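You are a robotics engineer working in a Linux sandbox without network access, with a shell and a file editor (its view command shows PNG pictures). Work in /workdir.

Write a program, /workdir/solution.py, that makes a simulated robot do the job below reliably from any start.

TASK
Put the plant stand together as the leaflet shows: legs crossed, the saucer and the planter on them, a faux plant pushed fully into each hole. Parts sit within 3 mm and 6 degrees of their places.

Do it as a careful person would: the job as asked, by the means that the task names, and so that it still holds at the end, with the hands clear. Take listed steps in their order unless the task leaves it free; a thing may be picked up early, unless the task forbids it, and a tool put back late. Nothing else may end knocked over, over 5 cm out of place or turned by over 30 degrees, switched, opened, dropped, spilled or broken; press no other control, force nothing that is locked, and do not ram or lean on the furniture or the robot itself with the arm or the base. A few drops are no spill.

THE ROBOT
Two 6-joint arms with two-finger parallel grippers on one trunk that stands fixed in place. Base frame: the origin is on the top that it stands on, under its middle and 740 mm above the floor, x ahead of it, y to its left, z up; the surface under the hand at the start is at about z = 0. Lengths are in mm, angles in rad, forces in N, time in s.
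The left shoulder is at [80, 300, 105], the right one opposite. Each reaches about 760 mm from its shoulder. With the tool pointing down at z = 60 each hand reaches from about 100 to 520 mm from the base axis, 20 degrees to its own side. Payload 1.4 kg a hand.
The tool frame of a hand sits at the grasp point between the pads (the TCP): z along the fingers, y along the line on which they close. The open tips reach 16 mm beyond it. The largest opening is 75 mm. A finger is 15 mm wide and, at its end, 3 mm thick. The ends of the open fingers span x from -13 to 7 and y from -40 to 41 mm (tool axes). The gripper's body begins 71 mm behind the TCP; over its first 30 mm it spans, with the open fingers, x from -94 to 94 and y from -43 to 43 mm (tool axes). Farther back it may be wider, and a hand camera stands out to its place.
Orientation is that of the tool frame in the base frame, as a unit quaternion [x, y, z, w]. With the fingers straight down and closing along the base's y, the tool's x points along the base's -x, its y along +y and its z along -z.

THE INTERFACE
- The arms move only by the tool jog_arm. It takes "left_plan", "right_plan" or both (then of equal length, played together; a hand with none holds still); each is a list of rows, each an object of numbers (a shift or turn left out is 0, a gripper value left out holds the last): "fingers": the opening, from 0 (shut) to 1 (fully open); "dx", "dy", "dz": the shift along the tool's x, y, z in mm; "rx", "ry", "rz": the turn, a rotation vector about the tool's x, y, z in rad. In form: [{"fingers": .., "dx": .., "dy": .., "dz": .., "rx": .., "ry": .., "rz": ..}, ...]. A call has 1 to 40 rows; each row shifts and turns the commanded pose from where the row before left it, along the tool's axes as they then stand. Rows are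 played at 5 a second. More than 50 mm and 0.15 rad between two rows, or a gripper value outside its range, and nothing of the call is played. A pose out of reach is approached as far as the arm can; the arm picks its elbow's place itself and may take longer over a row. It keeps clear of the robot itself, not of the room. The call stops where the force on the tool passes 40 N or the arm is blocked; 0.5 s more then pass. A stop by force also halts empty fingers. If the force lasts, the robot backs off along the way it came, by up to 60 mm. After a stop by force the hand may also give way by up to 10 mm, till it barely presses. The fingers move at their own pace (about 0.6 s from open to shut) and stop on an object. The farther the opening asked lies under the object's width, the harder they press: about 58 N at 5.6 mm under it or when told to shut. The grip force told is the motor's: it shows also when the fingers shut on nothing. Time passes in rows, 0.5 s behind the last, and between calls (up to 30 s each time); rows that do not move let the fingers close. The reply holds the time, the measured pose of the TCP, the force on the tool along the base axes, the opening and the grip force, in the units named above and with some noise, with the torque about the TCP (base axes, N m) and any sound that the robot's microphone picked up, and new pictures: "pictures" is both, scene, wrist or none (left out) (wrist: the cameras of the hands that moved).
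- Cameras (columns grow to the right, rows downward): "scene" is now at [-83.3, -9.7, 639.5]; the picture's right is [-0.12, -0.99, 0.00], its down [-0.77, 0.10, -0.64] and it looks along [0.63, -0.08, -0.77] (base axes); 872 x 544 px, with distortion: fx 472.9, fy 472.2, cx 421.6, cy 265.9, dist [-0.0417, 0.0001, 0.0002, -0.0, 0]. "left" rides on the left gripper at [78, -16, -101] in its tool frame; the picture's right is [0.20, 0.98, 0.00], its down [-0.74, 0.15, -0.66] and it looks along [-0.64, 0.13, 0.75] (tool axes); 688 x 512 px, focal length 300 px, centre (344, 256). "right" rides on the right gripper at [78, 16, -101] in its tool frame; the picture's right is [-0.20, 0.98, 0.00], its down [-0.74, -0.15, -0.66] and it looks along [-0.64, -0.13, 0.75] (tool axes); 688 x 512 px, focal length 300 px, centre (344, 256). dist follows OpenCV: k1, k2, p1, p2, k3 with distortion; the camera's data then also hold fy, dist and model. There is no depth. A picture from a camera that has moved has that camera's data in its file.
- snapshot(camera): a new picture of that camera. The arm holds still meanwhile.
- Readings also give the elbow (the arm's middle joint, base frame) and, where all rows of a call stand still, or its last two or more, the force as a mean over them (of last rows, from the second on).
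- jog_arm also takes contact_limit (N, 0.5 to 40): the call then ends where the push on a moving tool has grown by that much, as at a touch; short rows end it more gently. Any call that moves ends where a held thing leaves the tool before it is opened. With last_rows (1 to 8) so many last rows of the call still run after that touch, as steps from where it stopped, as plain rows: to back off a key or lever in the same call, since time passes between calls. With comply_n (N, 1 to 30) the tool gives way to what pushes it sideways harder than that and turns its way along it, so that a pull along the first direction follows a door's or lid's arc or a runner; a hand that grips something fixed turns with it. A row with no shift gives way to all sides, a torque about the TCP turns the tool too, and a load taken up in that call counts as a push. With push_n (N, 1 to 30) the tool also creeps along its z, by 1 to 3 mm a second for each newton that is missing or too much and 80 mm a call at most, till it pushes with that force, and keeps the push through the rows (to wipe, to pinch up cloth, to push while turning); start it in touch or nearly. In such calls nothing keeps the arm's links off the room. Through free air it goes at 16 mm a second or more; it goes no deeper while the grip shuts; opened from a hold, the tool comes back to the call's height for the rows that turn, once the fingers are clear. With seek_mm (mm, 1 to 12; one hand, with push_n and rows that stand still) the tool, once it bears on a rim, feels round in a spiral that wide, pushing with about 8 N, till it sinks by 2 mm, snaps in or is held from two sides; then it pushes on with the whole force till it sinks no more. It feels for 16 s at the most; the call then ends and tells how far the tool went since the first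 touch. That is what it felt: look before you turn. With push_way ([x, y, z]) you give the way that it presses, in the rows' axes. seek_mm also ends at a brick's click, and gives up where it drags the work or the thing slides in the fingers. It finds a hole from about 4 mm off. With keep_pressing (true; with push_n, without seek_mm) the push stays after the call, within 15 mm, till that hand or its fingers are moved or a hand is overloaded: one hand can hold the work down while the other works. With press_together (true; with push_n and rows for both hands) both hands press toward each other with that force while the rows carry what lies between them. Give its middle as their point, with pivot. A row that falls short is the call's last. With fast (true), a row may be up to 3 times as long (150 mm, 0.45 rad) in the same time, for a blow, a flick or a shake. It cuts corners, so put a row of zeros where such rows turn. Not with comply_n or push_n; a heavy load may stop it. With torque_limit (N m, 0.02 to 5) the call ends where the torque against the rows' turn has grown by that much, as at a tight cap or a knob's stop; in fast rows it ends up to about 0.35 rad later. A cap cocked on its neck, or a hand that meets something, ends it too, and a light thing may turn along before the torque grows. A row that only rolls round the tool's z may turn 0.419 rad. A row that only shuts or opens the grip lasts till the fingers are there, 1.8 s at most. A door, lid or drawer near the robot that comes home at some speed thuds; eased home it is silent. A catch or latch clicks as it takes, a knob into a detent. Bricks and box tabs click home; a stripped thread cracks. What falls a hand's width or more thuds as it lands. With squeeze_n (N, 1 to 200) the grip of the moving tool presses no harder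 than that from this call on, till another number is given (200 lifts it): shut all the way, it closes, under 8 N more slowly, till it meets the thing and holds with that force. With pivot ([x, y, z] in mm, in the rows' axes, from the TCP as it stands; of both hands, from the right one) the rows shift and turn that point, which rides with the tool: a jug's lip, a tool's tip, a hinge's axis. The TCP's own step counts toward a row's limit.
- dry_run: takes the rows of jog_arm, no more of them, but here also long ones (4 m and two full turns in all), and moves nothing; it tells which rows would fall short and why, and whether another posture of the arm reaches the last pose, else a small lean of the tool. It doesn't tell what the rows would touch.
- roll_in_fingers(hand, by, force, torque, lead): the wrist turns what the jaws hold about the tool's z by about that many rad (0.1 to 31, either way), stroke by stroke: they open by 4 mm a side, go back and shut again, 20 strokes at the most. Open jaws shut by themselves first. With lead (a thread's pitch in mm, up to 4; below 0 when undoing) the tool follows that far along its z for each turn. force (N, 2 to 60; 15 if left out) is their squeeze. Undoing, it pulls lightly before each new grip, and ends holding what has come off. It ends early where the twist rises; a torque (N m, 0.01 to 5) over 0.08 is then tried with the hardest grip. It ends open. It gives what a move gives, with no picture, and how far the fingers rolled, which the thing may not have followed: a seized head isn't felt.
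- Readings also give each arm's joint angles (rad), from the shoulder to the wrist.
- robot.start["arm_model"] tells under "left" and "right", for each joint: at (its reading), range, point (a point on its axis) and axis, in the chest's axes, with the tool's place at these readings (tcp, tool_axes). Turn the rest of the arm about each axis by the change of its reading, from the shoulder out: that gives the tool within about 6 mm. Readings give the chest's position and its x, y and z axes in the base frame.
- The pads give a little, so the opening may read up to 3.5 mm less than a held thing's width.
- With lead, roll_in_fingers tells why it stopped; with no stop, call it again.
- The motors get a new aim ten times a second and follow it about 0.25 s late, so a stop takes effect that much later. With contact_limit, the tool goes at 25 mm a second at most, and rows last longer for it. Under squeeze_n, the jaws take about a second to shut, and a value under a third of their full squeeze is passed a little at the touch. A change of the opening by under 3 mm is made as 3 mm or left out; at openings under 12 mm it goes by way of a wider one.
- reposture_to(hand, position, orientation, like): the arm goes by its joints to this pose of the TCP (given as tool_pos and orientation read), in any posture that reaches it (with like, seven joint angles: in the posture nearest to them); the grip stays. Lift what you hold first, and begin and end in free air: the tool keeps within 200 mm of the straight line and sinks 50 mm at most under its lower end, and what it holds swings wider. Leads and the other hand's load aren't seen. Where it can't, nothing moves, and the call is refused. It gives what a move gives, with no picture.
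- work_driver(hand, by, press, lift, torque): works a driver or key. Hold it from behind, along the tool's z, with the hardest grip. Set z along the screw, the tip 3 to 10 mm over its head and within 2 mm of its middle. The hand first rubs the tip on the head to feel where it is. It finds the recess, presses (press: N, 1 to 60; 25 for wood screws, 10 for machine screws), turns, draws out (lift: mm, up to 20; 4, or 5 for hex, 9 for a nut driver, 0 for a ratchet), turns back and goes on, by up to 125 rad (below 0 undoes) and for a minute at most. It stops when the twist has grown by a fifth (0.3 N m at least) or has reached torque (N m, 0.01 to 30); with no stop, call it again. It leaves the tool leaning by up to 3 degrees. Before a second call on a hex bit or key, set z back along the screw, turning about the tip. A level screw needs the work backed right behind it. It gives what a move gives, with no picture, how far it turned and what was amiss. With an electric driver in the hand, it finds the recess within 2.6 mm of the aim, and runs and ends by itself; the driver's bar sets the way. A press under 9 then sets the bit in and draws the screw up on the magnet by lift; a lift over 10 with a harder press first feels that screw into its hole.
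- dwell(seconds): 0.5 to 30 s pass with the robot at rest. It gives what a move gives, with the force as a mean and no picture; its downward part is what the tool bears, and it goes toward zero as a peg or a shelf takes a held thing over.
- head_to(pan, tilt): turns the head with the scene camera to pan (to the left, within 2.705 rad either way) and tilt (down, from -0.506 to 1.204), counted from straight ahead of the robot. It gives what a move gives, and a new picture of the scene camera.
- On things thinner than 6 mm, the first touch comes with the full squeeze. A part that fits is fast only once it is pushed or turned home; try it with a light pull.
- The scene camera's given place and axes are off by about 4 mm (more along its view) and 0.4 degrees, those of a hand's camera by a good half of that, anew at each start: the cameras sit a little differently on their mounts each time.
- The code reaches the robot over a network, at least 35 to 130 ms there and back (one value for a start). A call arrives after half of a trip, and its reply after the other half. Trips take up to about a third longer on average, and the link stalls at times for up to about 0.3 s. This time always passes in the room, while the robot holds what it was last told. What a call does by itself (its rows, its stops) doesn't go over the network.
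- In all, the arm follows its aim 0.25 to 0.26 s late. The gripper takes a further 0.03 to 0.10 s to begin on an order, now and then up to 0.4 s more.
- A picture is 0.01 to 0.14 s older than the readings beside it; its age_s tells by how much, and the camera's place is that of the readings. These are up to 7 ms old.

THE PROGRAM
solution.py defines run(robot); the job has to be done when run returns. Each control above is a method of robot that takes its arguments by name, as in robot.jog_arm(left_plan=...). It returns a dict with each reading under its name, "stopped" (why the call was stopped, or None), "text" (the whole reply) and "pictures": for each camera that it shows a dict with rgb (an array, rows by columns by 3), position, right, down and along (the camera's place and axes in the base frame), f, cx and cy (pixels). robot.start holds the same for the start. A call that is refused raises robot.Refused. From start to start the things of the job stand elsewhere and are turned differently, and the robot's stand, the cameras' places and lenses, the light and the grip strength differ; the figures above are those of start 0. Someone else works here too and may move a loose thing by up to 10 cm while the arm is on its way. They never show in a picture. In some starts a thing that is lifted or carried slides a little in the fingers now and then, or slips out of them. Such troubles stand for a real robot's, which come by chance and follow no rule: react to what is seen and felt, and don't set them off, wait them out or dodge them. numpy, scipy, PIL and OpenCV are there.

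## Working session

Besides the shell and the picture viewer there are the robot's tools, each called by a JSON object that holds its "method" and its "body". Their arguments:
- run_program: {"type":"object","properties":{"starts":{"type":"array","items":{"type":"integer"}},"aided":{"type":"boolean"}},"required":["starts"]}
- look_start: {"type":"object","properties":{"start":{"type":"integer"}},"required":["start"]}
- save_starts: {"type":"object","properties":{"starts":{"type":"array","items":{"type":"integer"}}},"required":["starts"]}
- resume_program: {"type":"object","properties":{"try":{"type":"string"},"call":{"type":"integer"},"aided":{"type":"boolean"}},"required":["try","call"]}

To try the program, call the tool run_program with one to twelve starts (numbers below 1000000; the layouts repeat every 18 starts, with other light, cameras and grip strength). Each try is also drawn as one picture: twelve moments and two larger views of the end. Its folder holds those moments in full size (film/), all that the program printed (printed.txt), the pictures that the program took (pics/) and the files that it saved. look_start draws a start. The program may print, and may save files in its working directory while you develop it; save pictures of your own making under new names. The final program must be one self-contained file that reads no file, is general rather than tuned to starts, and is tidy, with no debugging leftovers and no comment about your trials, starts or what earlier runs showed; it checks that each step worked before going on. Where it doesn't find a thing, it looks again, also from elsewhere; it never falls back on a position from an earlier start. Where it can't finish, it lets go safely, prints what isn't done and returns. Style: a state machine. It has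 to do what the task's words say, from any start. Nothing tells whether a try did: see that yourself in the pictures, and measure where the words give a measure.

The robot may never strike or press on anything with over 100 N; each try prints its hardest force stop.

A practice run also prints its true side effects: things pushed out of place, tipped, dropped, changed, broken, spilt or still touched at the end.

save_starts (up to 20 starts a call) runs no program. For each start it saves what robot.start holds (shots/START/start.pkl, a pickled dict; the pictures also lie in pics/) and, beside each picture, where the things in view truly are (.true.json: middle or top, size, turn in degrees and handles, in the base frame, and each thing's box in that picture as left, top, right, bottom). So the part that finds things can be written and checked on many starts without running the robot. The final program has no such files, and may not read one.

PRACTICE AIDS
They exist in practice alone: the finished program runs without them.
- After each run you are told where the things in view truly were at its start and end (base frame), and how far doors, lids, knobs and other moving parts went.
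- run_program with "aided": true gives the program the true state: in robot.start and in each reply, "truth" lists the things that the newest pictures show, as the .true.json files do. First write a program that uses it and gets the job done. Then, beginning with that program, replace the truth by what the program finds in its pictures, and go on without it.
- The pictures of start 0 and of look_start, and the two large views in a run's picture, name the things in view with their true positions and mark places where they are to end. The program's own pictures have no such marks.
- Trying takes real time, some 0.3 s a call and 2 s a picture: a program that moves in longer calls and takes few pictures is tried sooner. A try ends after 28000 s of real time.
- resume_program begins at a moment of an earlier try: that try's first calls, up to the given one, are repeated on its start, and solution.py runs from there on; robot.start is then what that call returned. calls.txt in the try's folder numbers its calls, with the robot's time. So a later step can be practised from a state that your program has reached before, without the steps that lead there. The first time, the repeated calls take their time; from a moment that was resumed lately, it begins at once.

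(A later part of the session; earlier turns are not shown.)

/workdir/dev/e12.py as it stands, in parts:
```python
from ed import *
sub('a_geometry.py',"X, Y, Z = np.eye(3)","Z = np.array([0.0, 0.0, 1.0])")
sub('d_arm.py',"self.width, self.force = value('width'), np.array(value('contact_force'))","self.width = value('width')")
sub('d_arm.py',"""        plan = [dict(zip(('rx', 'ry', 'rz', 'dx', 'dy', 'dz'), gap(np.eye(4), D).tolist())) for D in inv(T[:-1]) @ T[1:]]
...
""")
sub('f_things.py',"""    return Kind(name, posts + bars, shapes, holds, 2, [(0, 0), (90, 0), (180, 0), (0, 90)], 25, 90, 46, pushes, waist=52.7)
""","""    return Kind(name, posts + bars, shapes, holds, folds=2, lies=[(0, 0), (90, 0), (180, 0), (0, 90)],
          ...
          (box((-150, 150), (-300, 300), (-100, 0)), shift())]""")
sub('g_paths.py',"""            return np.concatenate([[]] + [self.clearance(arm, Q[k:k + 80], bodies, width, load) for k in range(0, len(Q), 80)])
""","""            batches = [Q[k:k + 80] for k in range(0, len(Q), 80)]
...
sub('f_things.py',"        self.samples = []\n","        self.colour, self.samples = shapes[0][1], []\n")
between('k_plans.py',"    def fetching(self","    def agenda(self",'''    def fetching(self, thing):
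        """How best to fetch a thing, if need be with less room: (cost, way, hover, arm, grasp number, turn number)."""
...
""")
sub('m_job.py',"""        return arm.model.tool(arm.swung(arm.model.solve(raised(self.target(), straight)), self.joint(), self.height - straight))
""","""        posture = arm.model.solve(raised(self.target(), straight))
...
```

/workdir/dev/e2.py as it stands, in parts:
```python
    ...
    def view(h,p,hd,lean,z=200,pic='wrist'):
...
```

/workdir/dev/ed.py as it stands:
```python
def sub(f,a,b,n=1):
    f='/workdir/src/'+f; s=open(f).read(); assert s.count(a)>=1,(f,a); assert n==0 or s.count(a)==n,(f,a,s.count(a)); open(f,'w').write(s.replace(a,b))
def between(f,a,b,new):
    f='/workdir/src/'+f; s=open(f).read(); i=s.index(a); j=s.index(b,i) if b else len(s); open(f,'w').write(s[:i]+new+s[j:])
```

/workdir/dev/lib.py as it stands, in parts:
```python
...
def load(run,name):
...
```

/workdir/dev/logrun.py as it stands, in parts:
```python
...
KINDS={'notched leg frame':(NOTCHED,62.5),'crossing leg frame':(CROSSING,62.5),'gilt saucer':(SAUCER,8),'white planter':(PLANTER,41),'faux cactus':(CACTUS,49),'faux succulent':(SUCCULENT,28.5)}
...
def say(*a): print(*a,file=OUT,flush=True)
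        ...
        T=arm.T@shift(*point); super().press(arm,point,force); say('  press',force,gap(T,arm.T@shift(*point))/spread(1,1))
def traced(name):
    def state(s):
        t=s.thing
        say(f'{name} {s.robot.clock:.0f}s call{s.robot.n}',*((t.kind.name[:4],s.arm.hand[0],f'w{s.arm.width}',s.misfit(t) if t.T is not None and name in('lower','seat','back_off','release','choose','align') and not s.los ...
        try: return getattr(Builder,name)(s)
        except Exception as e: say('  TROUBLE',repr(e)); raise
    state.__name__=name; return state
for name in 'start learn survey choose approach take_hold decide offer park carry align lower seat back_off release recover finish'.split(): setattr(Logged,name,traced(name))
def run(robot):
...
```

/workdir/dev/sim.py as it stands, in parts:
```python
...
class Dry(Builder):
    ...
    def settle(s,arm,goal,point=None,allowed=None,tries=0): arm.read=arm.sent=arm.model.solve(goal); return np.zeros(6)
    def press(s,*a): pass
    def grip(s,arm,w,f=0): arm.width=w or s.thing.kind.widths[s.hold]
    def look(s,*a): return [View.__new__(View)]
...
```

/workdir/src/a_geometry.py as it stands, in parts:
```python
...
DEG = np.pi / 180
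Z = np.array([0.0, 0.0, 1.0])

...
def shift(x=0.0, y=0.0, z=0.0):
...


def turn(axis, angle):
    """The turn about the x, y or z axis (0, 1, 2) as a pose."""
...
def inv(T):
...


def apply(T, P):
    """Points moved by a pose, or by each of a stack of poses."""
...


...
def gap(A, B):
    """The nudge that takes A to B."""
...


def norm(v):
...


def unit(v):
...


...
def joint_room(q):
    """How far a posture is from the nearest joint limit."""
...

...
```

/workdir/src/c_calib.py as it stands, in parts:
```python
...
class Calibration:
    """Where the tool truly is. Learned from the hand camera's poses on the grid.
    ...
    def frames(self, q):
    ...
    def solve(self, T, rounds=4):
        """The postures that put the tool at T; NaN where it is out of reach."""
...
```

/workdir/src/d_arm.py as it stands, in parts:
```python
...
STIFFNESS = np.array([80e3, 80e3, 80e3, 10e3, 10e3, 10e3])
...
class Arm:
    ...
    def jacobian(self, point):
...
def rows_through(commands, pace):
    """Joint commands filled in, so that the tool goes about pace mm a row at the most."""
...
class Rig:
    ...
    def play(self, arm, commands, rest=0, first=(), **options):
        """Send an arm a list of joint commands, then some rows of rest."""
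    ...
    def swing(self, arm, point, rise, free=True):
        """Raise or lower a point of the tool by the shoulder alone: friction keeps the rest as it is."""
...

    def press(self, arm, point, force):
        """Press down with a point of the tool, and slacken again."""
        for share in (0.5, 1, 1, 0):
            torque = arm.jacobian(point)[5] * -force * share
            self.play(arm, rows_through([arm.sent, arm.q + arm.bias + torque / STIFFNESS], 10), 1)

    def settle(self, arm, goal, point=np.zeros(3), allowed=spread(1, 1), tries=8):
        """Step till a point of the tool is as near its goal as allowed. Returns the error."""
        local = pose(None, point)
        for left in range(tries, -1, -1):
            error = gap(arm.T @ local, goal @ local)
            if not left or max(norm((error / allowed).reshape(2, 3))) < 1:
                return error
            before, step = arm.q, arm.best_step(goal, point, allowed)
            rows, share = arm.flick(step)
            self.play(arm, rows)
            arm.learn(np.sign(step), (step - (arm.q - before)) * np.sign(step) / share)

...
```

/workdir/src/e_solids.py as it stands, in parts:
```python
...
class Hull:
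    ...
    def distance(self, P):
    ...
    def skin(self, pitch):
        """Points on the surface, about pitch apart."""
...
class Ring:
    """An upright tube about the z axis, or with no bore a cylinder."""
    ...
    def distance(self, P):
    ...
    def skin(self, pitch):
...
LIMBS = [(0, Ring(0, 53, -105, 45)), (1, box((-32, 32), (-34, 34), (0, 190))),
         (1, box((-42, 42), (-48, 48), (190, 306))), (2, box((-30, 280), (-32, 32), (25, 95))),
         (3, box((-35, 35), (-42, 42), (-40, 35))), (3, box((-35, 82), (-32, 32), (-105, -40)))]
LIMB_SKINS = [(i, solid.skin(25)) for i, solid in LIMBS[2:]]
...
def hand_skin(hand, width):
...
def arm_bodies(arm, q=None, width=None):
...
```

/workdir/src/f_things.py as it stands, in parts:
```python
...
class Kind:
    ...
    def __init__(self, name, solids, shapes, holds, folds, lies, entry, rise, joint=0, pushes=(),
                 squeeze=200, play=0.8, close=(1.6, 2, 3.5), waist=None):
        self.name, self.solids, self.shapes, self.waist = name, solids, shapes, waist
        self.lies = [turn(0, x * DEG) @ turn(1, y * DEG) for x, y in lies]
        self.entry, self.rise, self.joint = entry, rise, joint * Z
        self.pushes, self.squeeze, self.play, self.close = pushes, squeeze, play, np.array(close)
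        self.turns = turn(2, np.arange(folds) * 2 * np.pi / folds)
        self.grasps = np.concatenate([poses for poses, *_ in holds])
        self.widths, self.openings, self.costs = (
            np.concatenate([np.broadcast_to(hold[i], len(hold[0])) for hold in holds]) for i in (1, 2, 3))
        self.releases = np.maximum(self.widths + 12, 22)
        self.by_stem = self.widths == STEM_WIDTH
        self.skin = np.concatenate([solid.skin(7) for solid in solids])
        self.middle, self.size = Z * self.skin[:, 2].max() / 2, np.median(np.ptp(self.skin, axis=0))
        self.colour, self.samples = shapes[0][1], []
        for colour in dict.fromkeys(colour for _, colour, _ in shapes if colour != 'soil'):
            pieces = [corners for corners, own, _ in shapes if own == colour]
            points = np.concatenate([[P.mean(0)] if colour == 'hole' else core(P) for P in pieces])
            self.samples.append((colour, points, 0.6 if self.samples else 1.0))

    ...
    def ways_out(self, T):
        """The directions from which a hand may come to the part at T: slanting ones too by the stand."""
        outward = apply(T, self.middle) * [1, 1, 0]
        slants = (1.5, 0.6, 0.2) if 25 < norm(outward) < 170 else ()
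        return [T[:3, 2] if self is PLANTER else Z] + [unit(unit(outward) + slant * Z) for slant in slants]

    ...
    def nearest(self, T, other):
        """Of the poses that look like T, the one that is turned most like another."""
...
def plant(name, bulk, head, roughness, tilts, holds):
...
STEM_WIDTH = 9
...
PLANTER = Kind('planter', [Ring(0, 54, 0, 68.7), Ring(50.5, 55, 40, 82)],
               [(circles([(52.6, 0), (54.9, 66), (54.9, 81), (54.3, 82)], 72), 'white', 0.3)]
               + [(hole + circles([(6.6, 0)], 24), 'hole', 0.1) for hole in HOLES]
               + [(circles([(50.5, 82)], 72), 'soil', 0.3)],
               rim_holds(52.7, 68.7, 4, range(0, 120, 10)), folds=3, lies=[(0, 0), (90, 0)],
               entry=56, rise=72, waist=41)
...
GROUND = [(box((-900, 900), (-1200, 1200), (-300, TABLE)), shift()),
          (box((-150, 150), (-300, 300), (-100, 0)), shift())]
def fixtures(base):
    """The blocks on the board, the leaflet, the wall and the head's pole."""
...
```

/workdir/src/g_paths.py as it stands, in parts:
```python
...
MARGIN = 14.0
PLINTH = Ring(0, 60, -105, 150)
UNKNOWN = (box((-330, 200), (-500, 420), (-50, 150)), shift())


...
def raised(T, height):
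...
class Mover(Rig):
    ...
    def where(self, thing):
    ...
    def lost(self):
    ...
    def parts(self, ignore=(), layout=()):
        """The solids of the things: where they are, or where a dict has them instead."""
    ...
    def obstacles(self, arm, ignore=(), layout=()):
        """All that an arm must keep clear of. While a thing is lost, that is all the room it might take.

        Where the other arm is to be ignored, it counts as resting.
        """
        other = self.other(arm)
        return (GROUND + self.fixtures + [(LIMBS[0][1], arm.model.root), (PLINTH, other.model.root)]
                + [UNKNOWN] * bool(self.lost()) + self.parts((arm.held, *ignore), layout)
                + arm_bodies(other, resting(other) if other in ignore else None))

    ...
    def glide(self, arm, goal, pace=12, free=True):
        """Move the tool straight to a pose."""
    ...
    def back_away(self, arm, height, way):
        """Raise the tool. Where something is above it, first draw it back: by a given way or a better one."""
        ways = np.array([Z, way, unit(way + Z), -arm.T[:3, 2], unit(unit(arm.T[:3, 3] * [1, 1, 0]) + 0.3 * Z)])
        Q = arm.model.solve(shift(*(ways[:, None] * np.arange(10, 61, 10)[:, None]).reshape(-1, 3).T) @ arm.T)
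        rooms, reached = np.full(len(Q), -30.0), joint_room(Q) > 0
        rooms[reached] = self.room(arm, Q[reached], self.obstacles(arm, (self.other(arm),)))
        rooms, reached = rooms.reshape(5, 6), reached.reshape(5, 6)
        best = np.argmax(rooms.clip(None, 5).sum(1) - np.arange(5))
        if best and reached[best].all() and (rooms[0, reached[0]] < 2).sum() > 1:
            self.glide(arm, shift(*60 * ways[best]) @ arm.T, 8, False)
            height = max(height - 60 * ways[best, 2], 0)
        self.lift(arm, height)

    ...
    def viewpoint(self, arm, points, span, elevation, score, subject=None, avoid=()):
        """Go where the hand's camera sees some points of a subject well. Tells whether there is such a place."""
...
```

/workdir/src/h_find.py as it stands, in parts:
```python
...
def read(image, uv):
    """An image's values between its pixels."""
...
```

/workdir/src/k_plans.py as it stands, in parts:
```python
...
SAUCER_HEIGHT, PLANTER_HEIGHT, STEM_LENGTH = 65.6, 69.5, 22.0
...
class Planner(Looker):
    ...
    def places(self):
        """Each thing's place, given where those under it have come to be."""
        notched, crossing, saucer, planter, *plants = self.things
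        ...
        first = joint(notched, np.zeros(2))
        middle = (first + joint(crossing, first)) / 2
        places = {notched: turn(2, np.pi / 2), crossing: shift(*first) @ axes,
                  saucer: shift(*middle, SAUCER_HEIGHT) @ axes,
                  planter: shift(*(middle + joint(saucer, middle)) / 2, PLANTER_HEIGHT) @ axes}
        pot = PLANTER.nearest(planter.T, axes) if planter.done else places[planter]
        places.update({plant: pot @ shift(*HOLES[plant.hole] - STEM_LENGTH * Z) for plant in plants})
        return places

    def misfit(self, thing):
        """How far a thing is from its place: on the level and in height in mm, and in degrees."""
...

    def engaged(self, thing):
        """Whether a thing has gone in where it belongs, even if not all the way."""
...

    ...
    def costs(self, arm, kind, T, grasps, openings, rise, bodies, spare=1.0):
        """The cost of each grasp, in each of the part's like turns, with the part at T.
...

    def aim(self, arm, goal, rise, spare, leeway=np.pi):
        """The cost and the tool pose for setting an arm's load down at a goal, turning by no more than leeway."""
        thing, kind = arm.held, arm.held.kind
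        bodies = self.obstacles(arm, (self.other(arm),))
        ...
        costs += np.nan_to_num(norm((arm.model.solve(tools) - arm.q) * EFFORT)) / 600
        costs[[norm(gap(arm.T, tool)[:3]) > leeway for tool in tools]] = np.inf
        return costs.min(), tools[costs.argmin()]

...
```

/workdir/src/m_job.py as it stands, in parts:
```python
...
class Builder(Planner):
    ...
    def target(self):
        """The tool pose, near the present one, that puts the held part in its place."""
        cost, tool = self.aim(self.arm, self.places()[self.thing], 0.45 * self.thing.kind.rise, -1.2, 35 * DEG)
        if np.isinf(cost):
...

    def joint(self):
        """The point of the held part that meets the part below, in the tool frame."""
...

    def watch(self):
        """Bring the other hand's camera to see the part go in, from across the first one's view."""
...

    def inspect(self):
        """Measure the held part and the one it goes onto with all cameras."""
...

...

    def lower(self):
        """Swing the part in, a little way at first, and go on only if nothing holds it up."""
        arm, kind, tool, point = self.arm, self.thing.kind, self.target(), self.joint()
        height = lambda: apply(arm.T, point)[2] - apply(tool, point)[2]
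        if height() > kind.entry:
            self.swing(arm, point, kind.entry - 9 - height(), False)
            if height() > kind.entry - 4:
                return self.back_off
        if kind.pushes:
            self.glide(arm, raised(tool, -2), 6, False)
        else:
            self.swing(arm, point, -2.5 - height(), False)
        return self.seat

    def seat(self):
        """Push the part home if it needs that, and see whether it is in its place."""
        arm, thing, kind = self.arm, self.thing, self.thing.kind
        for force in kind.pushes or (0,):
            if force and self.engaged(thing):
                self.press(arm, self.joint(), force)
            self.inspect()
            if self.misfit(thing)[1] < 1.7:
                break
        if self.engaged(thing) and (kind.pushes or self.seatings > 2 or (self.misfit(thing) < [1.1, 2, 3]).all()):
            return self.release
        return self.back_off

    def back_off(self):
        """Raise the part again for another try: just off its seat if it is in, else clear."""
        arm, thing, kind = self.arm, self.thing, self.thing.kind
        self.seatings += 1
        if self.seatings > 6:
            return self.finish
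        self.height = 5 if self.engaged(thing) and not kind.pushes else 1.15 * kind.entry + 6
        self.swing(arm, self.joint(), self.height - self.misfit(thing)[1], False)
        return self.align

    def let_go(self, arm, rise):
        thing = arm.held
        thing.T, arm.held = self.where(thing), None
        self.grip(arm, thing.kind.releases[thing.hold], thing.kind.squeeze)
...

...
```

View /workdir/runs/027_start50/film.png

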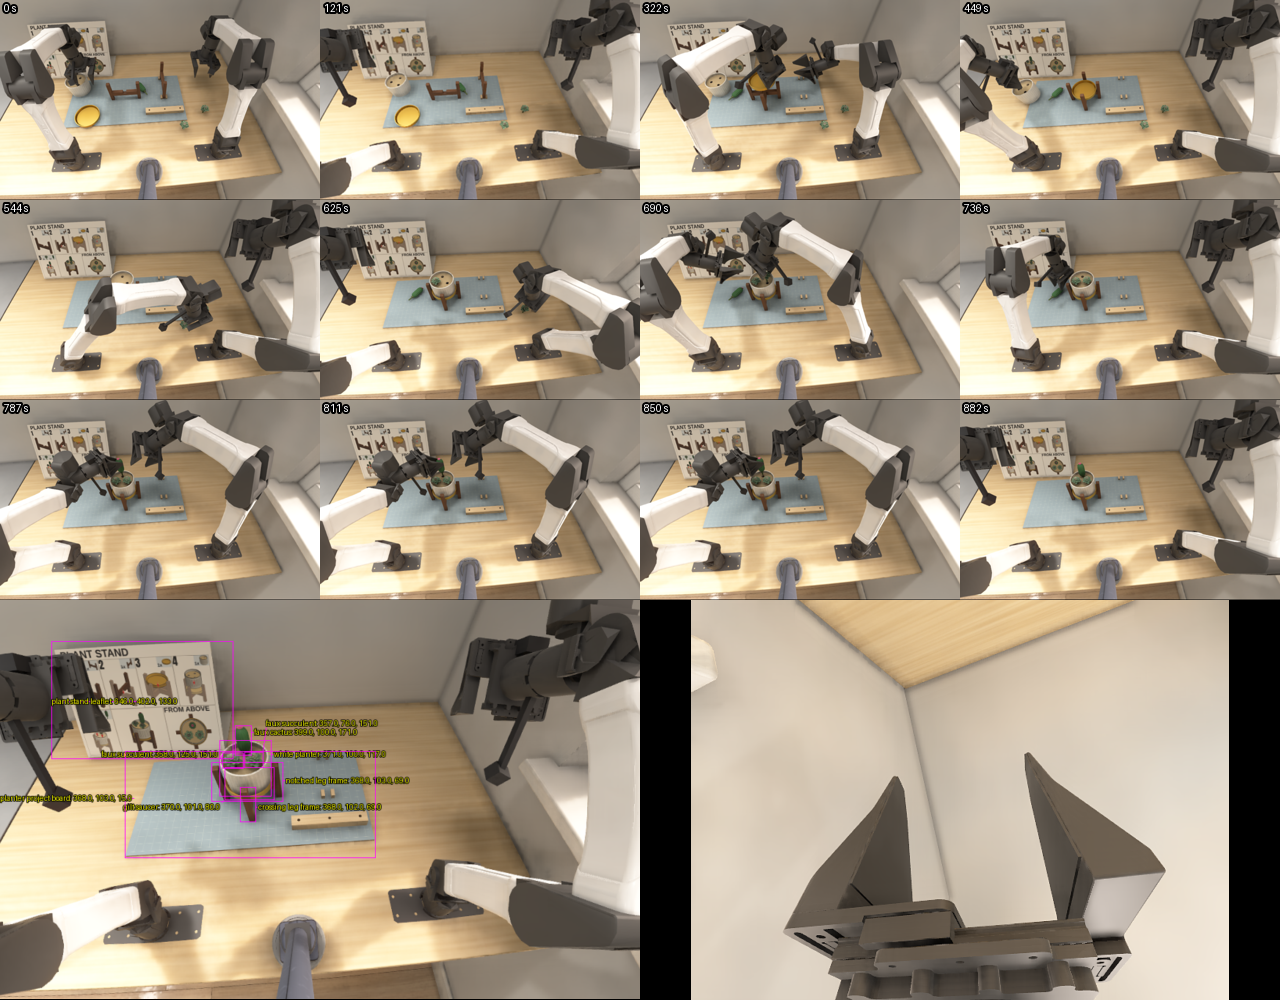

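```bash
cd /workdir/dev; cat > e13.py <<'E'
from ed import *
between('d_arm.py',"    def press(self","    def settle(self",'''    def bear(self, arm, posture, point, force):
        """Strain the joints from a posture so far that a point of the tool exerts a force."""
        torque = force @ arm.jacobian(point)[3:]
        self.play(arm, rows_through([arm.sent, posture + arm.bias + torque / STIFFNESS], 10), 1)

    def press(self, arm, point, force):
        """Press down with a point of the tool, and slacken again."""
        for share in (0.5, 1, 1, 0):
            self.bear(arm, arm.q, point, -force * share * Z)

    def shove(self, arm, point, offset):
        """Shift a point of the tool against friction, pushing a little harder each time, and slacken again."""
        posture, goal, force = arm.q, apply(arm.T, point) + offset, 0.7 * unit(offset)
        for _ in range(16):
            left = (goal - apply(arm.T, point)) * LEVEL
            if left @ offset < 0:
                break
            force = force + 0.25 * unit(left)
            self.bear(arm, posture, point, force)
        self.bear(arm, arm.q, point, 0 * force)

''')
sub('a_geometry.py',"Z = np.array([0.0, 0.0, 1.0])","Z, LEVEL = np.array([0.0, 0.0, 1.0]), np.array([1.0, 1.0, 0.0])")
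sub('f_things.py',"apply(T, self.middle) * [1, 1, 0]","apply(T, self.middle) * LEVEL")
sub('g_paths.py',"arm.T[:3, 3] * [1, 1, 0]","arm.T[:3, 3] * LEVEL")
sub('f_things.py',"        self.by_stem = self.widths == STEM_WIDTH\n","        self.by_stem = self.widths == STEM_WIDTH\n        self.is_plant = self.by_stem.any()\n")
sub('k_plans.py',"planter: shift(*(middle + joint(saucer, middle)) / 2, PLANTER_HEIGHT) @ axes}",
 "planter: shift(*middle + 0.3 * (joint(saucer, middle) - middle).clip(-1.5, 1.5), PLANTER_HEIGHT) @ axes}")
between('k_plans.py',"    def misfit(self","    def engaged(self",'''    def offset(self, thing):
        """The way from a thing's middle to that of its place."""
        return apply(self.places()[thing] - self.where(thing), thing.kind.middle)

    def misfit(self, thing):
        """How far a thing is from its place: on the level and in height in mm, and in degrees."""
        kind, T, offset = thing.kind, self.where(thing), self.offset(thing)
        error = gap(kind.nearest(self.places()[thing], T), T)[:3]
        return np.array([norm(offset[:2]), abs(offset[2]), norm(error[:2] if len(kind.turns) > 3 else error) / DEG])

''')
between('m_job.py',"    def watch(self","    def inspect(self",'''    def watch(self, elsewhere=False):
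        """Bring the other hand's camera to see the part go in, from across the first one's view."""
        arm, other, thing, tool = self.arm, self.other(self.arm), self.thing, self.target()
        postures = arm.model.solve(np.array([raised(tool, share * thing.kind.rise) for share in (0, 0.5, 1)]))
        points = apply(raised(tool, 10) @ thing.T, thing.kind.skin[::len(thing.kind.skin) // 40])
        sight = lambda T: unit(points.mean(0) - T[..., :3, 3])
        first, last = sight(tool @ arm.model.mount), sight(other.T @ other.model.mount)
        across = lambda T: 2 * (sight(T) @ first)**2 + 4 * elsewhere * (sight(T) @ last)**8
        self.viewpoint(other, points, (150, 340), (15, 55), across, thing,
                       [body for q in postures[joint_room(postures) > -1] for body in arm_bodies(arm, q)])

''')
between('m_job.py',"    def lower(self","    def let_go(self",'''    def lower(self):
        """Swing the part in, a little way at first, and go on only if nothing holds it up.

        A stem gets a second, longer push, as the mouth of its hole guides it in.
        """
        arm, kind, tool, point = self.arm, self.thing.kind, self.target(), self.joint()
        height = lambda: apply(arm.T, point)[2] - apply(tool, point)[2]
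        if height() > kind.entry:
            self.swing(arm, point, kind.entry - 9 - height(), False)
            if kind.is_plant and height() > kind.entry - 4:
                self.glide(arm, raised(tool, 4), 6, False)
            if height() > kind.entry - 4:
                return self.back_off
        if kind.pushes:
            self.glide(arm, raised(tool, -2), 6, False)
        else:
            self.swing(arm, point, -2.5 - height(), False)
        return self.seat

    def seat(self):
        """Push the part home if it needs that, and see whether it is in its place."""
        arm, thing, kind = self.arm, self.thing, self.thing.kind
        for force in kind.pushes or (0,):
            if force and self.engaged(thing):
                self.press(arm, self.joint(), force)
            self.inspect()
            if self.misfit(thing)[1] < 1.7:
                break
        if self.engaged(thing) and (kind.pushes or self.seatings > 2 or (self.misfit(thing) < [1.1, 2, 3]).all()):
            return self.centre if kind.is_plant else self.release
        return self.back_off

    def centre(self):
        """Slide the planter, which gives way a little to each stem, back to the stand's middle by the held plant."""
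        for patience in (1.1, 1.3, 1.6, 2):
            offset = self.offset(self.things[3]) * LEVEL
            if norm(offset) < patience:
                break
            self.shove(self.arm, self.joint(), offset)
            self.inspect()
        return self.release

    def back_off(self):
        """Raise the part for another try: just off its seat if it is in, else clear, to be seen from elsewhere."""
        arm, thing, kind = self.arm, self.thing, self.thing.kind
        self.seatings += 1
        stays_in = self.engaged(thing) and not kind.pushes
        self.height = 5 if stays_in else 1.15 * kind.entry + 6
        self.swing(arm, self.joint(), self.height - self.misfit(thing)[1], False)
        if self.seatings > 6:
            return self.park
        if not stays_in:
            self.watch(elsewhere=True)
        return self.align

''')
s=open('logrun.py').read()
s=s.replace("seat back_off release","seat centre back_off release")
s=s.replace("def traced(name):","""    def bear(s,arm,posture,point,force):
        super().bear(arm,posture,point,force); s.trace.append((norm(force),apply(arm.T,point)))
    trace=[]
    def shove(s,arm,point,offset):
        s.trace=[]; p=apply(arm.T,point); T=arm.T; super().shove(arm,point,offset)
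        say('  shove',offset[:2],f'lean{np.arccos(-T[2,2])/DEG:.0f}',' '.join(f'{f:.1f}:{(q-p)@unit(offset):.1f}' for f,q in s.trace),apply(arm.T,point)-p,gap(T,arm.T)[:3]/DEG)
    def inspect(s):
        super().inspect()
        if s.thing.kind.is_plant or s.thing.kind is PLANTER:
            tr={u['name']:np.array(u['centre'][:2]) for u in s.robot.truth} if s.robot.truth else {}
            n=list(KINDS)[:4]
            say('  offset',s.offset(s.things[3])[:2],*(('true',(tr[n[0]]+tr[n[1]])/2-tr[n[3]],'saucer',(tr[n[0]]+tr[n[1]])/2-tr[n[2]]) if all(k in tr for k in n) else ()))
def traced(name):""")
open('logrun.py','w').write(s)
s=open('sim.py').read()
s=s.replace("    def press(s,*a): pass","    def press(s,*a): pass\n    def shove(s,*a): pass")
open('sim.py','w').write(s)
E
python e13.py; export OMP_NUM_THREADS=1 OPENBLAS_NUM_THREADS=1; python sim.py "[4]"; awk 'length>120{print FILENAME":"FNR": "$0}' ../src/*.py; sed -n '/^approach.*succ/,$p' ../runs/027_start54/log.txt | cut -c1-220 | head -24;  grep -n -B3 -A3 "out of reach" ../runs/027_start54/calls.txt | cut -c1-200 | head; ./build.sh ../dev/logrun.py
```

```text
The plant stand is put together.
4 cros:L 50/50 c0.1 | sauc:L 20/20 c1.6 | plan:L 20/20 c1.0 | succ1:R 180/13 c4.9 | OFFER[ -60. -151.  234.] t81 | succ1:L 20/61 c4.9 | succ2:R 30/30 c1.0 | cact:L 60/30 c1.6 10s
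../src/k_plans.py:21:                   planter: shift(*middle + 0.3 * (joint(saucer, middle) - middle).clip(-1.5, 1.5), PLANTER_HEIGHT) @ axes}
approach 407s call192 succ l w21.6 
  look31 call197 ls? 0 0 0 0 77 83 58 succ [-243.1 -203.2   23.3] t0.3 err[ 0.9 -0.2  0.3] yaw0 t0
  look32 call200 ls? 0 0 0 0 82 86 60 succ [-243.4 -203.2   23.2] t0.3 err[ 0.6 -0.2  0.2] yaw-0 t0
  settle [-0.3  0.3 -0.2  1.1 -0.3  1.4] 1 [-0.3  0.7  0.1  0.1 -0.1  1.3]
   REPLY 202 ['clock: 428.4', "left hand out of reach, approached as far as the arm can: row 3 (row 3: the arm would meet the robot's body; short by 5.0 mm and 0.0 rad)", "left joints allow a turn about the tool's z of: 
  TROUBLE Trouble('the left arm was stopped: out of reach')
recover 428s call202 succ l w61.8 
choose 434s call205 succ l w61.8 [322.1 122.2   0.5]
approach 434s call205 succ l w61.8 
  look33 call209 ls 0 0 0 0 76 83 79 succ [-243.6 -203.2   23.1] t0.3 err[ 0.4 -0.2  0.1] yaw-0 t0
   REPLY 210 ['clock: 444.6', "left hand out of reach, approached as far as the arm can: row 6 (row 6: the arm would meet the robot's body; short by 8.0 mm and 0.0 rad)", "left joints allow a turn about the tool's z of: 
  TROUBLE Trouble('the left arm was stopped: out of reach')
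recover 445s call210 succ l w61.8 
choose 447s call212 succ l w61.8 [322.2 122.3   0.5]
approach 447s call212 succ l w61.8 
  look34 call216 ls 0 0 0 0 79 59 52 succ [-243.8 -203.3   23.1] t0.3 err[ 0.2 -0.3  0.1] yaw-0 t0
  look35 call219 ls 0 0 0 0 77 69 52 succ [-243.  -203.6   23. ] t0.4 err[ 1.  -0.6 -0. ] yaw-0 t0
  settle [-0.   0.3 -0.5 -1.6  0.4  0.3] 1 [-0.1 -0.5 -0.5  0.3 -0.2 -0.4]
  settle [ 0.1 -0.5 -0.3  0.2  0.6 -1.2] 1 [ 0.4 -0.2  0.4  0.2 -0.   0.6]
take_hold 466s call222 succ l w61.8 
decide 472s call224 succ l w41.6 
  look36 call226 l?s 0 0 0 0 70 71 52 succ [-243.8 -205.1   49. ] t1.5 err[-0.8 -0.1 -1. ] yaw0 t0
carry 473s call226 succ l w41.6 
  look37 call231 lrs 55 82 58 86 87 82 85 succ [-16.3  25.3 196.7] t1.0 err[-0.3  0.3  0.7] yaw0 t1 | plan [ -0.4   0.2 110.9] t0.3 err[-0.4  1.2 -0.1] yaw0 t0
```

```bash
cd /workdir/dev; cat > e14.py <<'E'
from ed import *
sub('k_plans.py',"""        places = {notched: turn(2, np.pi / 2), crossing: shift(*first) @ axes,
                  saucer: shift(*middle, SAUCER_HEIGHT) @ axes,
                  planter: shift(*middle + 0.3 * (joint(saucer, middle) - middle).clip(-1.5, 1.5), PLANTER_HEIGHT) @ axes}
""","""        between = middle + 0.3 * (joint(saucer, middle) - middle).clip(-1.5, 1.5)
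        places = {notched: turn(2, np.pi / 2), crossing: shift(*first) @ axes,
                  saucer: shift(*middle, SAUCER_HEIGHT) @ axes, planter: shift(*between, PLANTER_HEIGHT) @ axes}
""")
sub('k_plans.py',"""    def aim(self, arm, goal, rise, spare, leeway=np.pi):
        \"\"\"The cost and the tool pose for setting an arm's load down at a goal, turning by no more than leeway.\"\"\"
""","""    def aim(self, arm, goal, rise, spare, steady=False):
        \"\"\"The cost and the tool pose for setting an arm's load down at a goal. steady: the hand is to turn little.\"\"\"
""")
sub('k_plans.py',"""        costs[[norm(gap(arm.T, tool)[:3]) > leeway for tool in tools]] = np.inf
""","""        if steady:
            angles = np.array([norm(gap(arm.T, tool)[:3]) for tool in tools])
            costs += np.where(angles < 35 * DEG, 6 * angles, np.inf)
""")
sub('m_job.py',"0.45 * self.thing.kind.rise, -1.2, 35 * DEG)","0.45 * self.thing.kind.rise, -1.2, steady=True)")
sub('m_job.py',"self.shove(self.arm, self.joint(), offset)","self.shove(self.arm, self.joint(), offset.clip(-2.5, 2.5))")
E
python e14.py; cat > r5.py <<'E'
from sim import *
d=Dry(0)
for n in (32,33,35):
    r=pickle.load(open(f'/workdir/runs/027_start54/look{n:03d}.pkl','rb')); a=d.arms[0]; a.model=Calibration('left',r['base'])
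    pole=fixtures(r['base'])[-2:]
    for dz in (0,-15,-27):
        q=a.model.solve(raised(r['tools'][0],dz)); F=a.model.frames(q)
        print(n,dz,q,'hand',distance(pole,apply(F[6],hand_skin('left',62)),200.).min(),[ (i,distance(pole,apply(F[i],P),200.).min().round()) for i,P in LIMB_SKINS], (inv(r['base'])@F[6])[:3,3], (inv(r['base'])@F[4])[:3,3])
E
export OMP_NUM_THREADS=1 OPENBLAS_NUM_THREADS=1; python r5.py; awk 'length>120{print FILENAME":"FNR": "$0}' ../src/*.py; grep -h "out of reach" ../runs/02[4-7]*/log.txt | cut -c1-190 | sed 's/.*clock//' 
```

```text
32 0 [-1.39  0.69 -0.46 -0.66 -0.33 -0.62] hand 123.74401360032743 [(1, np.float64(32.0)), (2, np.float64(36.0)), (3, np.float64(90.0)), (3, np.float64(122.0))] [ 119.96 -203.67   75.38] [ 142.51 -164.37  241.33]
32 -15 [-1.4   0.69 -0.41 -0.71 -0.33 -0.62] hand 122.04932986071022 [(1, np.float64(32.0)), (2, np.float64(36.0)), (3, np.float64(90.0)), (3, np.float64(122.0))] [ 119.93 -203.72   60.38] [ 142.48 -164.41  226.33]
32 -27 [-1.4   0.69 -0.37 -0.76 -0.33 -0.62] hand 116.38270232561817 [(1, np.float64(31.0)), (2, np.float64(36.0)), (3, np.float64(90.0)), (3, np.float64(122.0))] [ 119.9  -203.75   48.38] [ 142.45 -164.45  214.33]
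33 0 [-1.41  0.32  0.15 -1.36 -0.12 -0.1 ] hand 53.59758370501392 [(1, np.float64(105.0)), (2, np.float64(30.0)), (3, np.float64(22.0)), (3, np.float64(61.0))] [ 123.74 -201.91  106.44] [ 123.72 -101.78  246.32]
33 -15 [-1.41  0.34  0.19 -1.42 -0.12 -0.1 ] hand 53.597121733264515 [(1, np.float64(101.0)), (2, np.float64(30.0)), (3, np.float64(22.0)), (3, np.float64(61.0))] [ 123.71 -201.96   91.44] [ 123.69 -101.83  231.32]
33 -27 [-1.41  0.35  0.22 -1.46 -0.12 -0.1 ] hand 49.80891003832856 [(1, np.float64(97.0)), (2, np.float64(30.0)), (3, np.float64(22.0)), (3, np.float64(61.0))] [ 123.69 -201.99   79.44] [ 123.67 -101.86  219.32]
35 0 [-1.3   0.83 -0.69 -0.38 -0.68 -1.22] hand 144.9641949391553 [(1, np.float64(46.0)), (2, np.float64(62.0)), (3, np.float64(138.0)), (3, np.float64(158.0))] [ 124.92 -205.39   75.53] [ 188.21 -167.    230.81]
35 -15 [-1.3   0.82 -0.62 -0.44 -0.68 -1.22] hand 143.80906455772012 [(1, np.float64(46.0)), (2, np.float64(62.0)), (3, np.float64(138.0)), (3, np.float64(158.0))] [ 124.89 -205.43   60.53] [ 188.18 -167.04  215.81]
35 -27 [-1.3   0.82 -0.57 -0.49 -0.68 -1.22] hand 139.79991620526337 [(1, np.float64(46.0)), (2, np.float64(62.0)), (3, np.float64(139.0)), (3, np.float64(158.0))] [ 124.86 -205.47   48.53] [ 188.15 -167.08  203.81]
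: 1117.9', 'right hand out of reach, approached as far as the arm can: row 4 (row 4: the arm would meet the other arm; short by 10.0 mm and 0.07 rad)', "right joints allo
  TROUBLE Trouble('the right arm was stopped: out of reach')
: 480.2', "right hand out of reach, approached as far as the arm can: row 3 (row 3: the arm would meet the robot's body; short by 5.0 mm and 0.0 rad)", "right joints allo
  TROUBLE Trouble('the right arm was stopped: out of reach')
: 428.4', "left hand out of reach, approached as far as the arm can: row 3 (row 3: the arm would meet the robot's body; short by 5.0 mm and 0.0 rad)", "left joints allow 
  TROUBLE Trouble('the left arm was stopped: out of reach')
: 444.6', "left hand out of reach, approached as far as the arm can: row 6 (row 6: the arm would meet the robot's body; short by 8.0 mm and 0.0 rad)", "left joints allow 
  TROUBLE Trouble('the left arm was stopped: out of reach')
```

```bash
cd /workdir/dev; cat > e15.py <<'E'
from ed import *
sub('g_paths.py',"PLINTH = Ring(0, 60, -105, 150)\n","PLINTH = Ring(0, 60, -105, 150)\nROUND_POLE = Ring(0, 62, 120, 700)\n")
sub('g_paths.py',"""        return (GROUND + self.fixtures + [(LIMBS[0][1], arm.model.root), (PLINTH, other.model.root)]
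                + [UNKNOWN] * bool(self.lost()) + self.parts((arm.held, *ignore), layout)
""","""        robot = [(LIMBS[0][1], arm.model.root), (PLINTH, other.model.root), (ROUND_POLE, self.base @ shift(10))]
        return (GROUND + self.fixtures + robot + [UNKNOWN] * bool(self.lost()) + self.parts((arm.held, *ignore), layout)
""")
E
python e15.py; export OMP_NUM_THREADS=1 OPENBLAS_NUM_THREADS=1; (python sim.py "range(9)" > o1.txt 2>&1 & python sim.py "range(9,18)" > o2.txt 2>&1; wait); cat o1.txt o2.txt | grep -c "put together"; cat o1.txt o2.txt | grep -v "put together" | sed 's/.*plan:/plan:/' | cut -c1-170; awk 'length>120{print FILENAME":"FNR": "$0}' ../src/*.py;  ./build.sh ../dev/logrun.py
```

```text
18
plan:L 30/30 c1.1 | succ1:L 30/30 c1.2 | succ2:R 20/20 c0.9 | cact:L 50/40 c2.2 15s
plan:L 20/20 c1.0 | succ1:L 30/30 c1.0 | succ2:R 30/30 c1.0 | cact:R 60/30 c2.0 8s
plan:L 20/20 c1.0 | succ1:L 20/20 c0.8 | succ2:R 30/30 c1.0 | cact:L 100/8 c3.1 12s
plan:L 20/20 c1.0 | succ1:L 20/20 c0.8 | succ2:R 30/30 c1.0 | cact:R 100/14 c4.0 8s
plan:L 20/20 c1.0 | succ1:R 180/13 c4.9 | OFFER[ -60. -151.  234.] t81 | succ1:L 20/61 c4.9 | succ2:R 30/30 c1.0 | cact:L 60/30 c1.6 11s
plan:L 20/20 c1.0 | succ1:R 180/13 c4.9 | OFFER[  25. -216.  196.] t85 | succ1:L 20/66 c4.9 | succ2:R 50/50 c1.7 | cact:L 40/48 c2.0 14s
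plan:L 20/20 c1.1 | succ1:L 30/30 c1.1 | succ2:R 30/30 c1.0 | cact:R 140/50 c5.6 | OFFER[-132.  -72.  105.] t80 | cact:L 30/50 c5.6 16s
plan:L 40/40 c1.2 | succ1:R 10/10 c12.5 | PARK[-119.   94.] | succ2:R 20/20 c0.9 | succ1:L 30/31 c1.0 | cact:R 50/37 c1.9 19s
plan:L 20/20 c1.0 | succ1:R 140/16 c5.7 | OFFER[-99. -64. 177.] t70 | succ1:L 20/90 c5.7 | succ2:R 20/20 c1.0 | cact:R 50/39 c2.0 18s
plan:R 30/30 c1.1 | succ1:L 40/40 c1.6 | succ2:R 20/20 c0.8 | cact:R 50/39 c2.1 14s
approach: no free way for the right arm
plan:L 20/20 c1.0 | succ1:R 160/32 | succ1:R 170/4 c5.3 | OFFER[-29. -57. 220.] t84 | succ1:L 20/65 c5.3 | succ2:R 30/30 c1.1 | cact:R 60/30 c2.0 21s
plan:L 30/30 c1.1 | succ1:L 30/30 c1.0 | succ2:R 20/20 c0.9 | cact:R 80/14 c2.6 10s
plan:L 20/20 c1.0 | succ1:L 30/30 c1.0 | succ2:R 30/30 c1.0 | cact:R 60/29 c3.4 14s
plan:L 20/20 c1.0 | succ1:L 20/20 c0.9 | succ2:R 30/30 c1.0 | cact:L 50/39 c2.1 13s
plan:L 20/20 c1.0 | succ1:L 20/20 c0.9 | succ2:R 30/30 c1.0 | cact:R 100/14 c4.1 10s
plan:L 30/30 c1.1 | succ1:L 20/20 c0.9 | succ2:R 30/30 c1.0 | cact:L 90/2 c2.7 15s
approach: no free way for the left arm
plan:L 20/20 c1.0 | succ1:L 20/20 c0.9 | succ2:R 30/30 c1.0 | cact:L 50/40 | cact:L 70/20 c2.6 23s
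plan:L 20/20 c1.0 | succ1:L 30/30 c1.0 | succ2:R 30/30 c1.0 | cact:R 140/51 c6.4 | OFFER[  48. -280.  110.] t75 | cact:L 30/48 c6.4 23s
```

{"method": "run_program", "body": {"starts": [47,48,50,52,55,56,57,58], "aided": true}}

```text
start 47: the program ran to its end; ended at 1200 s after 591 calls; force stops 0; side effects: none; picture: runs/028_start47/film.png
truly, at the start (base frame, mm): crossing leg frame middle [428.0, -197.0, 69.0], turned 0.0 degrees; gilt saucer middle [248.0, 176.0, 14.0], turned 81.0 degrees; white planter middle [448.0, 218.0, 47.0], turned -90.0 degrees; faux cactus middle [472.0, -14.0, 21.0], turned 23.0 degrees; faux succulent middle [123.0, -174.0, 29.0], turned 106.0 degrees; faux succulent middle [243.0, -381.0, 29.0], turned 49.0 degrees; plant stand leaflet middle [644.0, 209.0, 133.0], turned -92.0 degrees; notched leg frame middle [368.0, 3.0, 69.0], turned -90.0 degrees; planter project board middle [368.0, 3.0, 15.0], turned -90.0 degrees
truly, at the end (base frame, mm): crossing leg frame middle [368.0, 3.0, 69.0], turned 1.0 degrees; gilt saucer middle [368.0, 3.0, 80.0], turned 37.0 degrees; white planter middle [369.0, 3.0, 117.0], turned -89.0 degrees; faux cactus middle [397.0, 4.0, 171.0], turned 136.0 degrees; faux succulent middle [355.0, 27.0, 151.0], turned 170.0 degrees; faux succulent middle [355.0, -21.0, 151.0], turned 69.0 degrees; notched leg frame middle [368.0, 3.0, 69.0], turned -89.0 degrees
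release: the notched leg frame is not where it was
approach: the succulent is not where it was
approach: the cactus has moved
The plant stand is put together.

start 48: the program ran to its end; ended at 685 s after 351 calls; force stops 0; side effects: none; picture: runs/028_start48/film.png
truly, at the start (base frame, mm): crossing leg frame middle [428.0, -97.0, 69.0], turned 0.0 degrees; gilt saucer middle [259.0, 291.0, 14.0], turned 15.0 degrees; white planter middle [448.0, 335.0, 47.0], turned 113.0 degrees; faux cactus middle [404.0, -35.0, 21.0], turned -121.0 degrees; faux succulent middle [271.0, -267.0, 29.0], turned 58.0 degrees; faux succulent middle [119.0, -106.0, 29.0], turned 144.0 degrees; notched leg frame middle [368.0, 103.0, 69.0], turned -90.0 degrees; planter project board middle [368.0, 103.0, 15.0], turned -90.0 degrees; plant stand leaflet middle [650.0, 356.0, 133.0], turned -90.0 degrees
truly, at the end (base frame, mm): crossing leg frame middle [368.0, 103.0, 69.0], turned 0.0 degrees; gilt saucer middle [367.0, 102.0, 80.0], turned -21.0 degrees; white planter middle [368.0, 101.0, 117.0], turned 29.0 degrees; faux cactus middle [396.0, 101.0, 171.0], turned 160.0 degrees; faux succulent middle [353.0, 77.0, 151.0], turned 47.0 degrees; faux succulent middle [354.0, 126.0, 151.0], turned -124.0 degrees; notched leg frame middle [368.0, 103.0, 69.0], turned -90.0 degrees; planter project board middle [368.0, 103.0, 15.0], turned -90.0 degrees; plant stand leaflet middle [650.0, 356.0, 133.0], turned -90.0 degrees
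The plant stand is put together.

start 50: the program ran to its end; ended at 704 s after 340 calls; force stops 0; side effects: none; picture: runs/028_start50/film.png
truly, at the start (base frame, mm): crossing leg frame middle [428.0, -97.0, 69.0], turned 0.0 degrees; gilt saucer middle [271.0, 289.0, 14.0], turned -109.0 degrees; white planter middle [448.0, 359.0, 47.0], turned -118.0 degrees; faux cactus middle [417.0, 15.0, 21.0], turned 120.0 degrees; faux succulent middle [255.0, -285.0, 29.0], turned 53.0 degrees; faux succulent middle [178.0, -167.0, 29.0], turned -23.0 degrees; notched leg frame middle [368.0, 103.0, 69.0], turned -90.0 degrees; planter project board middle [368.0, 103.0, 15.0], turned -90.0 degrees; plant stand leaflet middle [646.0, 402.0, 133.0], turned -91.0 degrees
truly, at the end (base frame, mm): crossing leg frame middle [369.0, 103.0, 69.0], turned 0.0 degrees; gilt saucer middle [368.0, 103.0, 80.0], turned -92.0 degrees; white planter middle [367.0, 103.0, 117.0], turned 151.0 degrees; faux cactus middle [395.0, 103.0, 171.0], turned 15.0 degrees; faux succulent middle [354.0, 79.0, 151.0], turned 164.0 degrees; faux succulent middle [353.0, 127.0, 151.0], turned 0.0 degrees; notched leg frame middle [368.0, 103.0, 69.0], turned -90.0 degrees; planter project board middle [368.0, 103.0, 15.0], turned -90.0 degrees; plant stand leaflet middle [646.0, 402.0, 133.0], turned -91.0 degrees
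The plant stand is put together.

start 52: the program ran to its end; ended at 749 s after 379 calls; force stops 0; side effects: none; picture: runs/028_start52/film.png
truly, at the start (base frame, mm): crossing leg frame middle [428.0, -97.0, 69.0], turned 0.0 degrees; gilt saucer middle [280.0, 332.0, 14.0], turned -119.0 degrees; white planter middle [446.0, 391.0, 47.0], turned -105.0 degrees; faux cactus middle [284.0, 78.0, 21.0], turned 48.0 degrees; faux succulent middle [208.0, -84.0, 29.0], turned -144.0 degrees; faux succulent middle [231.0, -181.0, 35.0], turned 25.0 degrees; notched leg frame middle [368.0, 103.0, 69.0], turned -90.0 degrees; plant stand leaflet middle [636.0, 349.0, 133.0], turned -90.0 degrees; planter project board middle [368.0, 103.0, 15.0], turned -90.0 degrees
truly, at the end (base frame, mm): crossing leg frame middle [369.0, 103.0, 69.0], turned 0.0 degrees; gilt saucer middle [368.0, 102.0, 80.0], turned -176.0 degrees; white planter middle [368.0, 103.0, 117.0], turned 148.0 degrees; faux cactus middle [396.0, 102.0, 171.0], turned 93.0 degrees; faux succulent middle [355.0, 127.0, 151.0], turned -122.0 degrees; faux succulent middle [353.0, 79.0, 151.0], turned 90.0 degrees; notched leg frame middle [368.0, 103.0, 69.0], turned -90.0 degrees; planter project board middle [368.0, 103.0, 15.0], turned -90.0 degrees; plant stand leaflet middle [636.0, 349.0, 133.0], turned -90.0 degrees
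The plant stand is put together.

start 55: the program ran to its end; ended at 755 s after 380 calls; force stops 0; side effects: none; picture: runs/028_start55/film.png
truly, at the start (base frame, mm): crossing leg frame middle [428.0, -97.0, 69.0], turned 0.0 degrees; gilt saucer middle [243.0, 322.0, 14.0], turned 142.0 degrees; white planter middle [452.0, 358.0, 47.0], turned 59.0 degrees; faux cactus middle [506.0, -32.0, 21.0], turned -53.0 degrees; faux succulent middle [103.0, -88.0, 29.0], turned -120.0 degrees; faux succulent middle [157.0, -196.0, 29.0], turned 52.0 degrees; notched leg frame middle [368.0, 103.0, 69.0], turned -90.0 degrees; planter project board middle [368.0, 103.0, 15.0], turned -90.0 degrees; plant stand leaflet middle [647.0, 370.0, 133.0], turned -90.0 degrees
truly, at the end (base frame, mm): crossing leg frame middle [366.0, 100.0, 69.0], turned 0.0 degrees; gilt saucer middle [365.0, 101.0, 80.0], turned 43.0 degrees; white planter middle [365.0, 100.0, 117.0], turned 30.0 degrees; faux cactus middle [394.0, 100.0, 171.0], turned 70.0 degrees; faux succulent middle [351.0, 77.0, 151.0], turned 165.0 degrees; faux succulent middle [352.0, 125.0, 151.0], turned 112.0 degrees; notched leg frame middle [366.0, 100.0, 69.0], turned -90.0 degrees; planter project board middle [368.0, 103.0, 15.0], turned -90.0 degrees; plant stand leaflet middle [647.0, 370.0, 133.0], turned -90.0 degrees
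The plant stand is put together.

start 56: the program ran to its end; ended at 745 s after 371 calls; force stops 0; side effects: none; picture: runs/028_start56/film.png
truly, at the start (base frame, mm): crossing leg frame middle [428.0, -97.0, 69.0], turned 0.0 degrees; gilt saucer middle [253.0, 346.0, 14.0], turned 144.0 degrees; white planter middle [434.0, 372.0, 47.0], turned -95.0 degrees; faux cactus middle [455.0, 140.0, 21.0], turned 173.0 degrees; faux succulent middle [276.0, -281.0, 29.0], turned 11.0 degrees; faux succulent middle [166.0, -133.0, 29.0], turned -34.0 degrees; notched leg frame middle [368.0, 103.0, 69.0], turned -90.0 degrees; plant stand leaflet middle [638.0, 355.0, 133.0], turned -90.0 degrees; planter project board middle [368.0, 103.0, 15.0], turned -90.0 degrees
truly, at the end (base frame, mm): crossing leg frame middle [369.0, 103.0, 69.0], turned 0.0 degrees; gilt saucer middle [368.0, 102.0, 80.0], turned 167.0 degrees; white planter middle [367.0, 102.0, 117.0], turned -90.0 degrees; faux cactus middle [396.0, 102.0, 171.0], turned -10.0 degrees; faux succulent middle [354.0, 78.0, 151.0], turned 7.0 degrees; faux succulent middle [354.0, 127.0, 151.0], turned -14.0 degrees; notched leg frame middle [369.0, 103.0, 69.0], turned -90.0 degrees; planter project board middle [368.0, 103.0, 15.0], turned -90.0 degrees; plant stand leaflet middle [638.0, 355.0, 133.0], turned -90.0 degrees
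The plant stand is put together.

start 57: the program ran to its end; ended at 720 s after 351 calls; force stops 0; side effects: none; picture: runs/028_start57/film.png
truly, at the start (base frame, mm): crossing leg frame middle [428.0, -97.0, 69.0], turned 0.0 degrees; gilt saucer middle [261.0, 337.0, 14.0], turned 4.0 degrees; white planter middle [445.0, 398.0, 47.0], turned 51.0 degrees; faux cactus middle [470.0, -56.0, 21.0], turned 130.0 degrees; faux succulent middle [216.0, -229.0, 29.0], turned -108.0 degrees; faux succulent middle [196.0, -125.0, 29.0], turned -53.0 degrees; notched leg frame middle [368.0, 103.0, 69.0], turned -90.0 degrees; planter project board middle [368.0, 103.0, 15.0], turned -90.0 degrees; plant stand leaflet middle [638.0, 362.0, 133.0], turned -90.0 degrees
truly, at the end (base frame, mm): crossing leg frame middle [368.0, 104.0, 69.0], turned 0.0 degrees; gilt saucer middle [367.0, 103.0, 80.0], turned 4.0 degrees; white planter middle [367.0, 102.0, 117.0], turned 30.0 degrees; faux cactus middle [396.0, 102.0, 171.0], turned 66.0 degrees; faux succulent middle [354.0, 78.0, 151.0], turned -21.0 degrees; faux succulent middle [353.0, 126.0, 151.0], turned -31.0 degrees; notched leg frame middle [368.0, 103.0, 69.0], turned -90.0 degrees; planter project board middle [368.0, 103.0, 15.0], turned -90.0 degrees; plant stand leaflet middle [638.0, 362.0, 133.0], turned -90.0 degrees
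The plant stand is put together.

start 58: the program ran to its end; ended at 664 s after 313 calls; force stops 0; side effects: none; picture: runs/028_start58/film.png
truly, at the start (base frame, mm): crossing leg frame middle [428.0, -97.0, 69.0], turned 0.0 degrees; gilt saucer middle [277.0, 349.0, 14.0], turned 62.0 degrees; white planter middle [452.0, 301.0, 47.0], turned -134.0 degrees; faux cactus middle [260.0, 231.0, 21.0], turned 125.0 degrees; faux succulent middle [222.0, -77.0, 35.0], turned -109.0 degrees; faux succulent middle [166.0, -170.0, 28.0], turned 143.0 degrees; notched leg frame middle [368.0, 103.0, 69.0], turned -90.0 degrees; planter project board middle [368.0, 103.0, 15.0], turned -90.0 degrees; plant stand leaflet middle [649.0, 367.0, 133.0], turned -90.0 degrees
truly, at the end (base frame, mm): crossing leg frame middle [368.0, 104.0, 69.0], turned 0.0 degrees; gilt saucer middle [368.0, 104.0, 80.0], turned 4.0 degrees; white planter middle [369.0, 104.0, 117.0], turned 150.0 degrees; faux cactus middle [397.0, 104.0, 171.0], turned 39.0 degrees; faux succulent middle [355.0, 80.0, 151.0], turned -64.0 degrees; faux succulent middle [355.0, 129.0, 151.0], turned 151.0 degrees; notched leg frame middle [368.0, 104.0, 69.0], turned -90.0 degrees; planter project board middle [368.0, 103.0, 15.0], turned -90.0 degrees; plant stand leaflet middle [649.0, 367.0, 133.0], turned -90.0 degrees
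The plant stand is put together.
```

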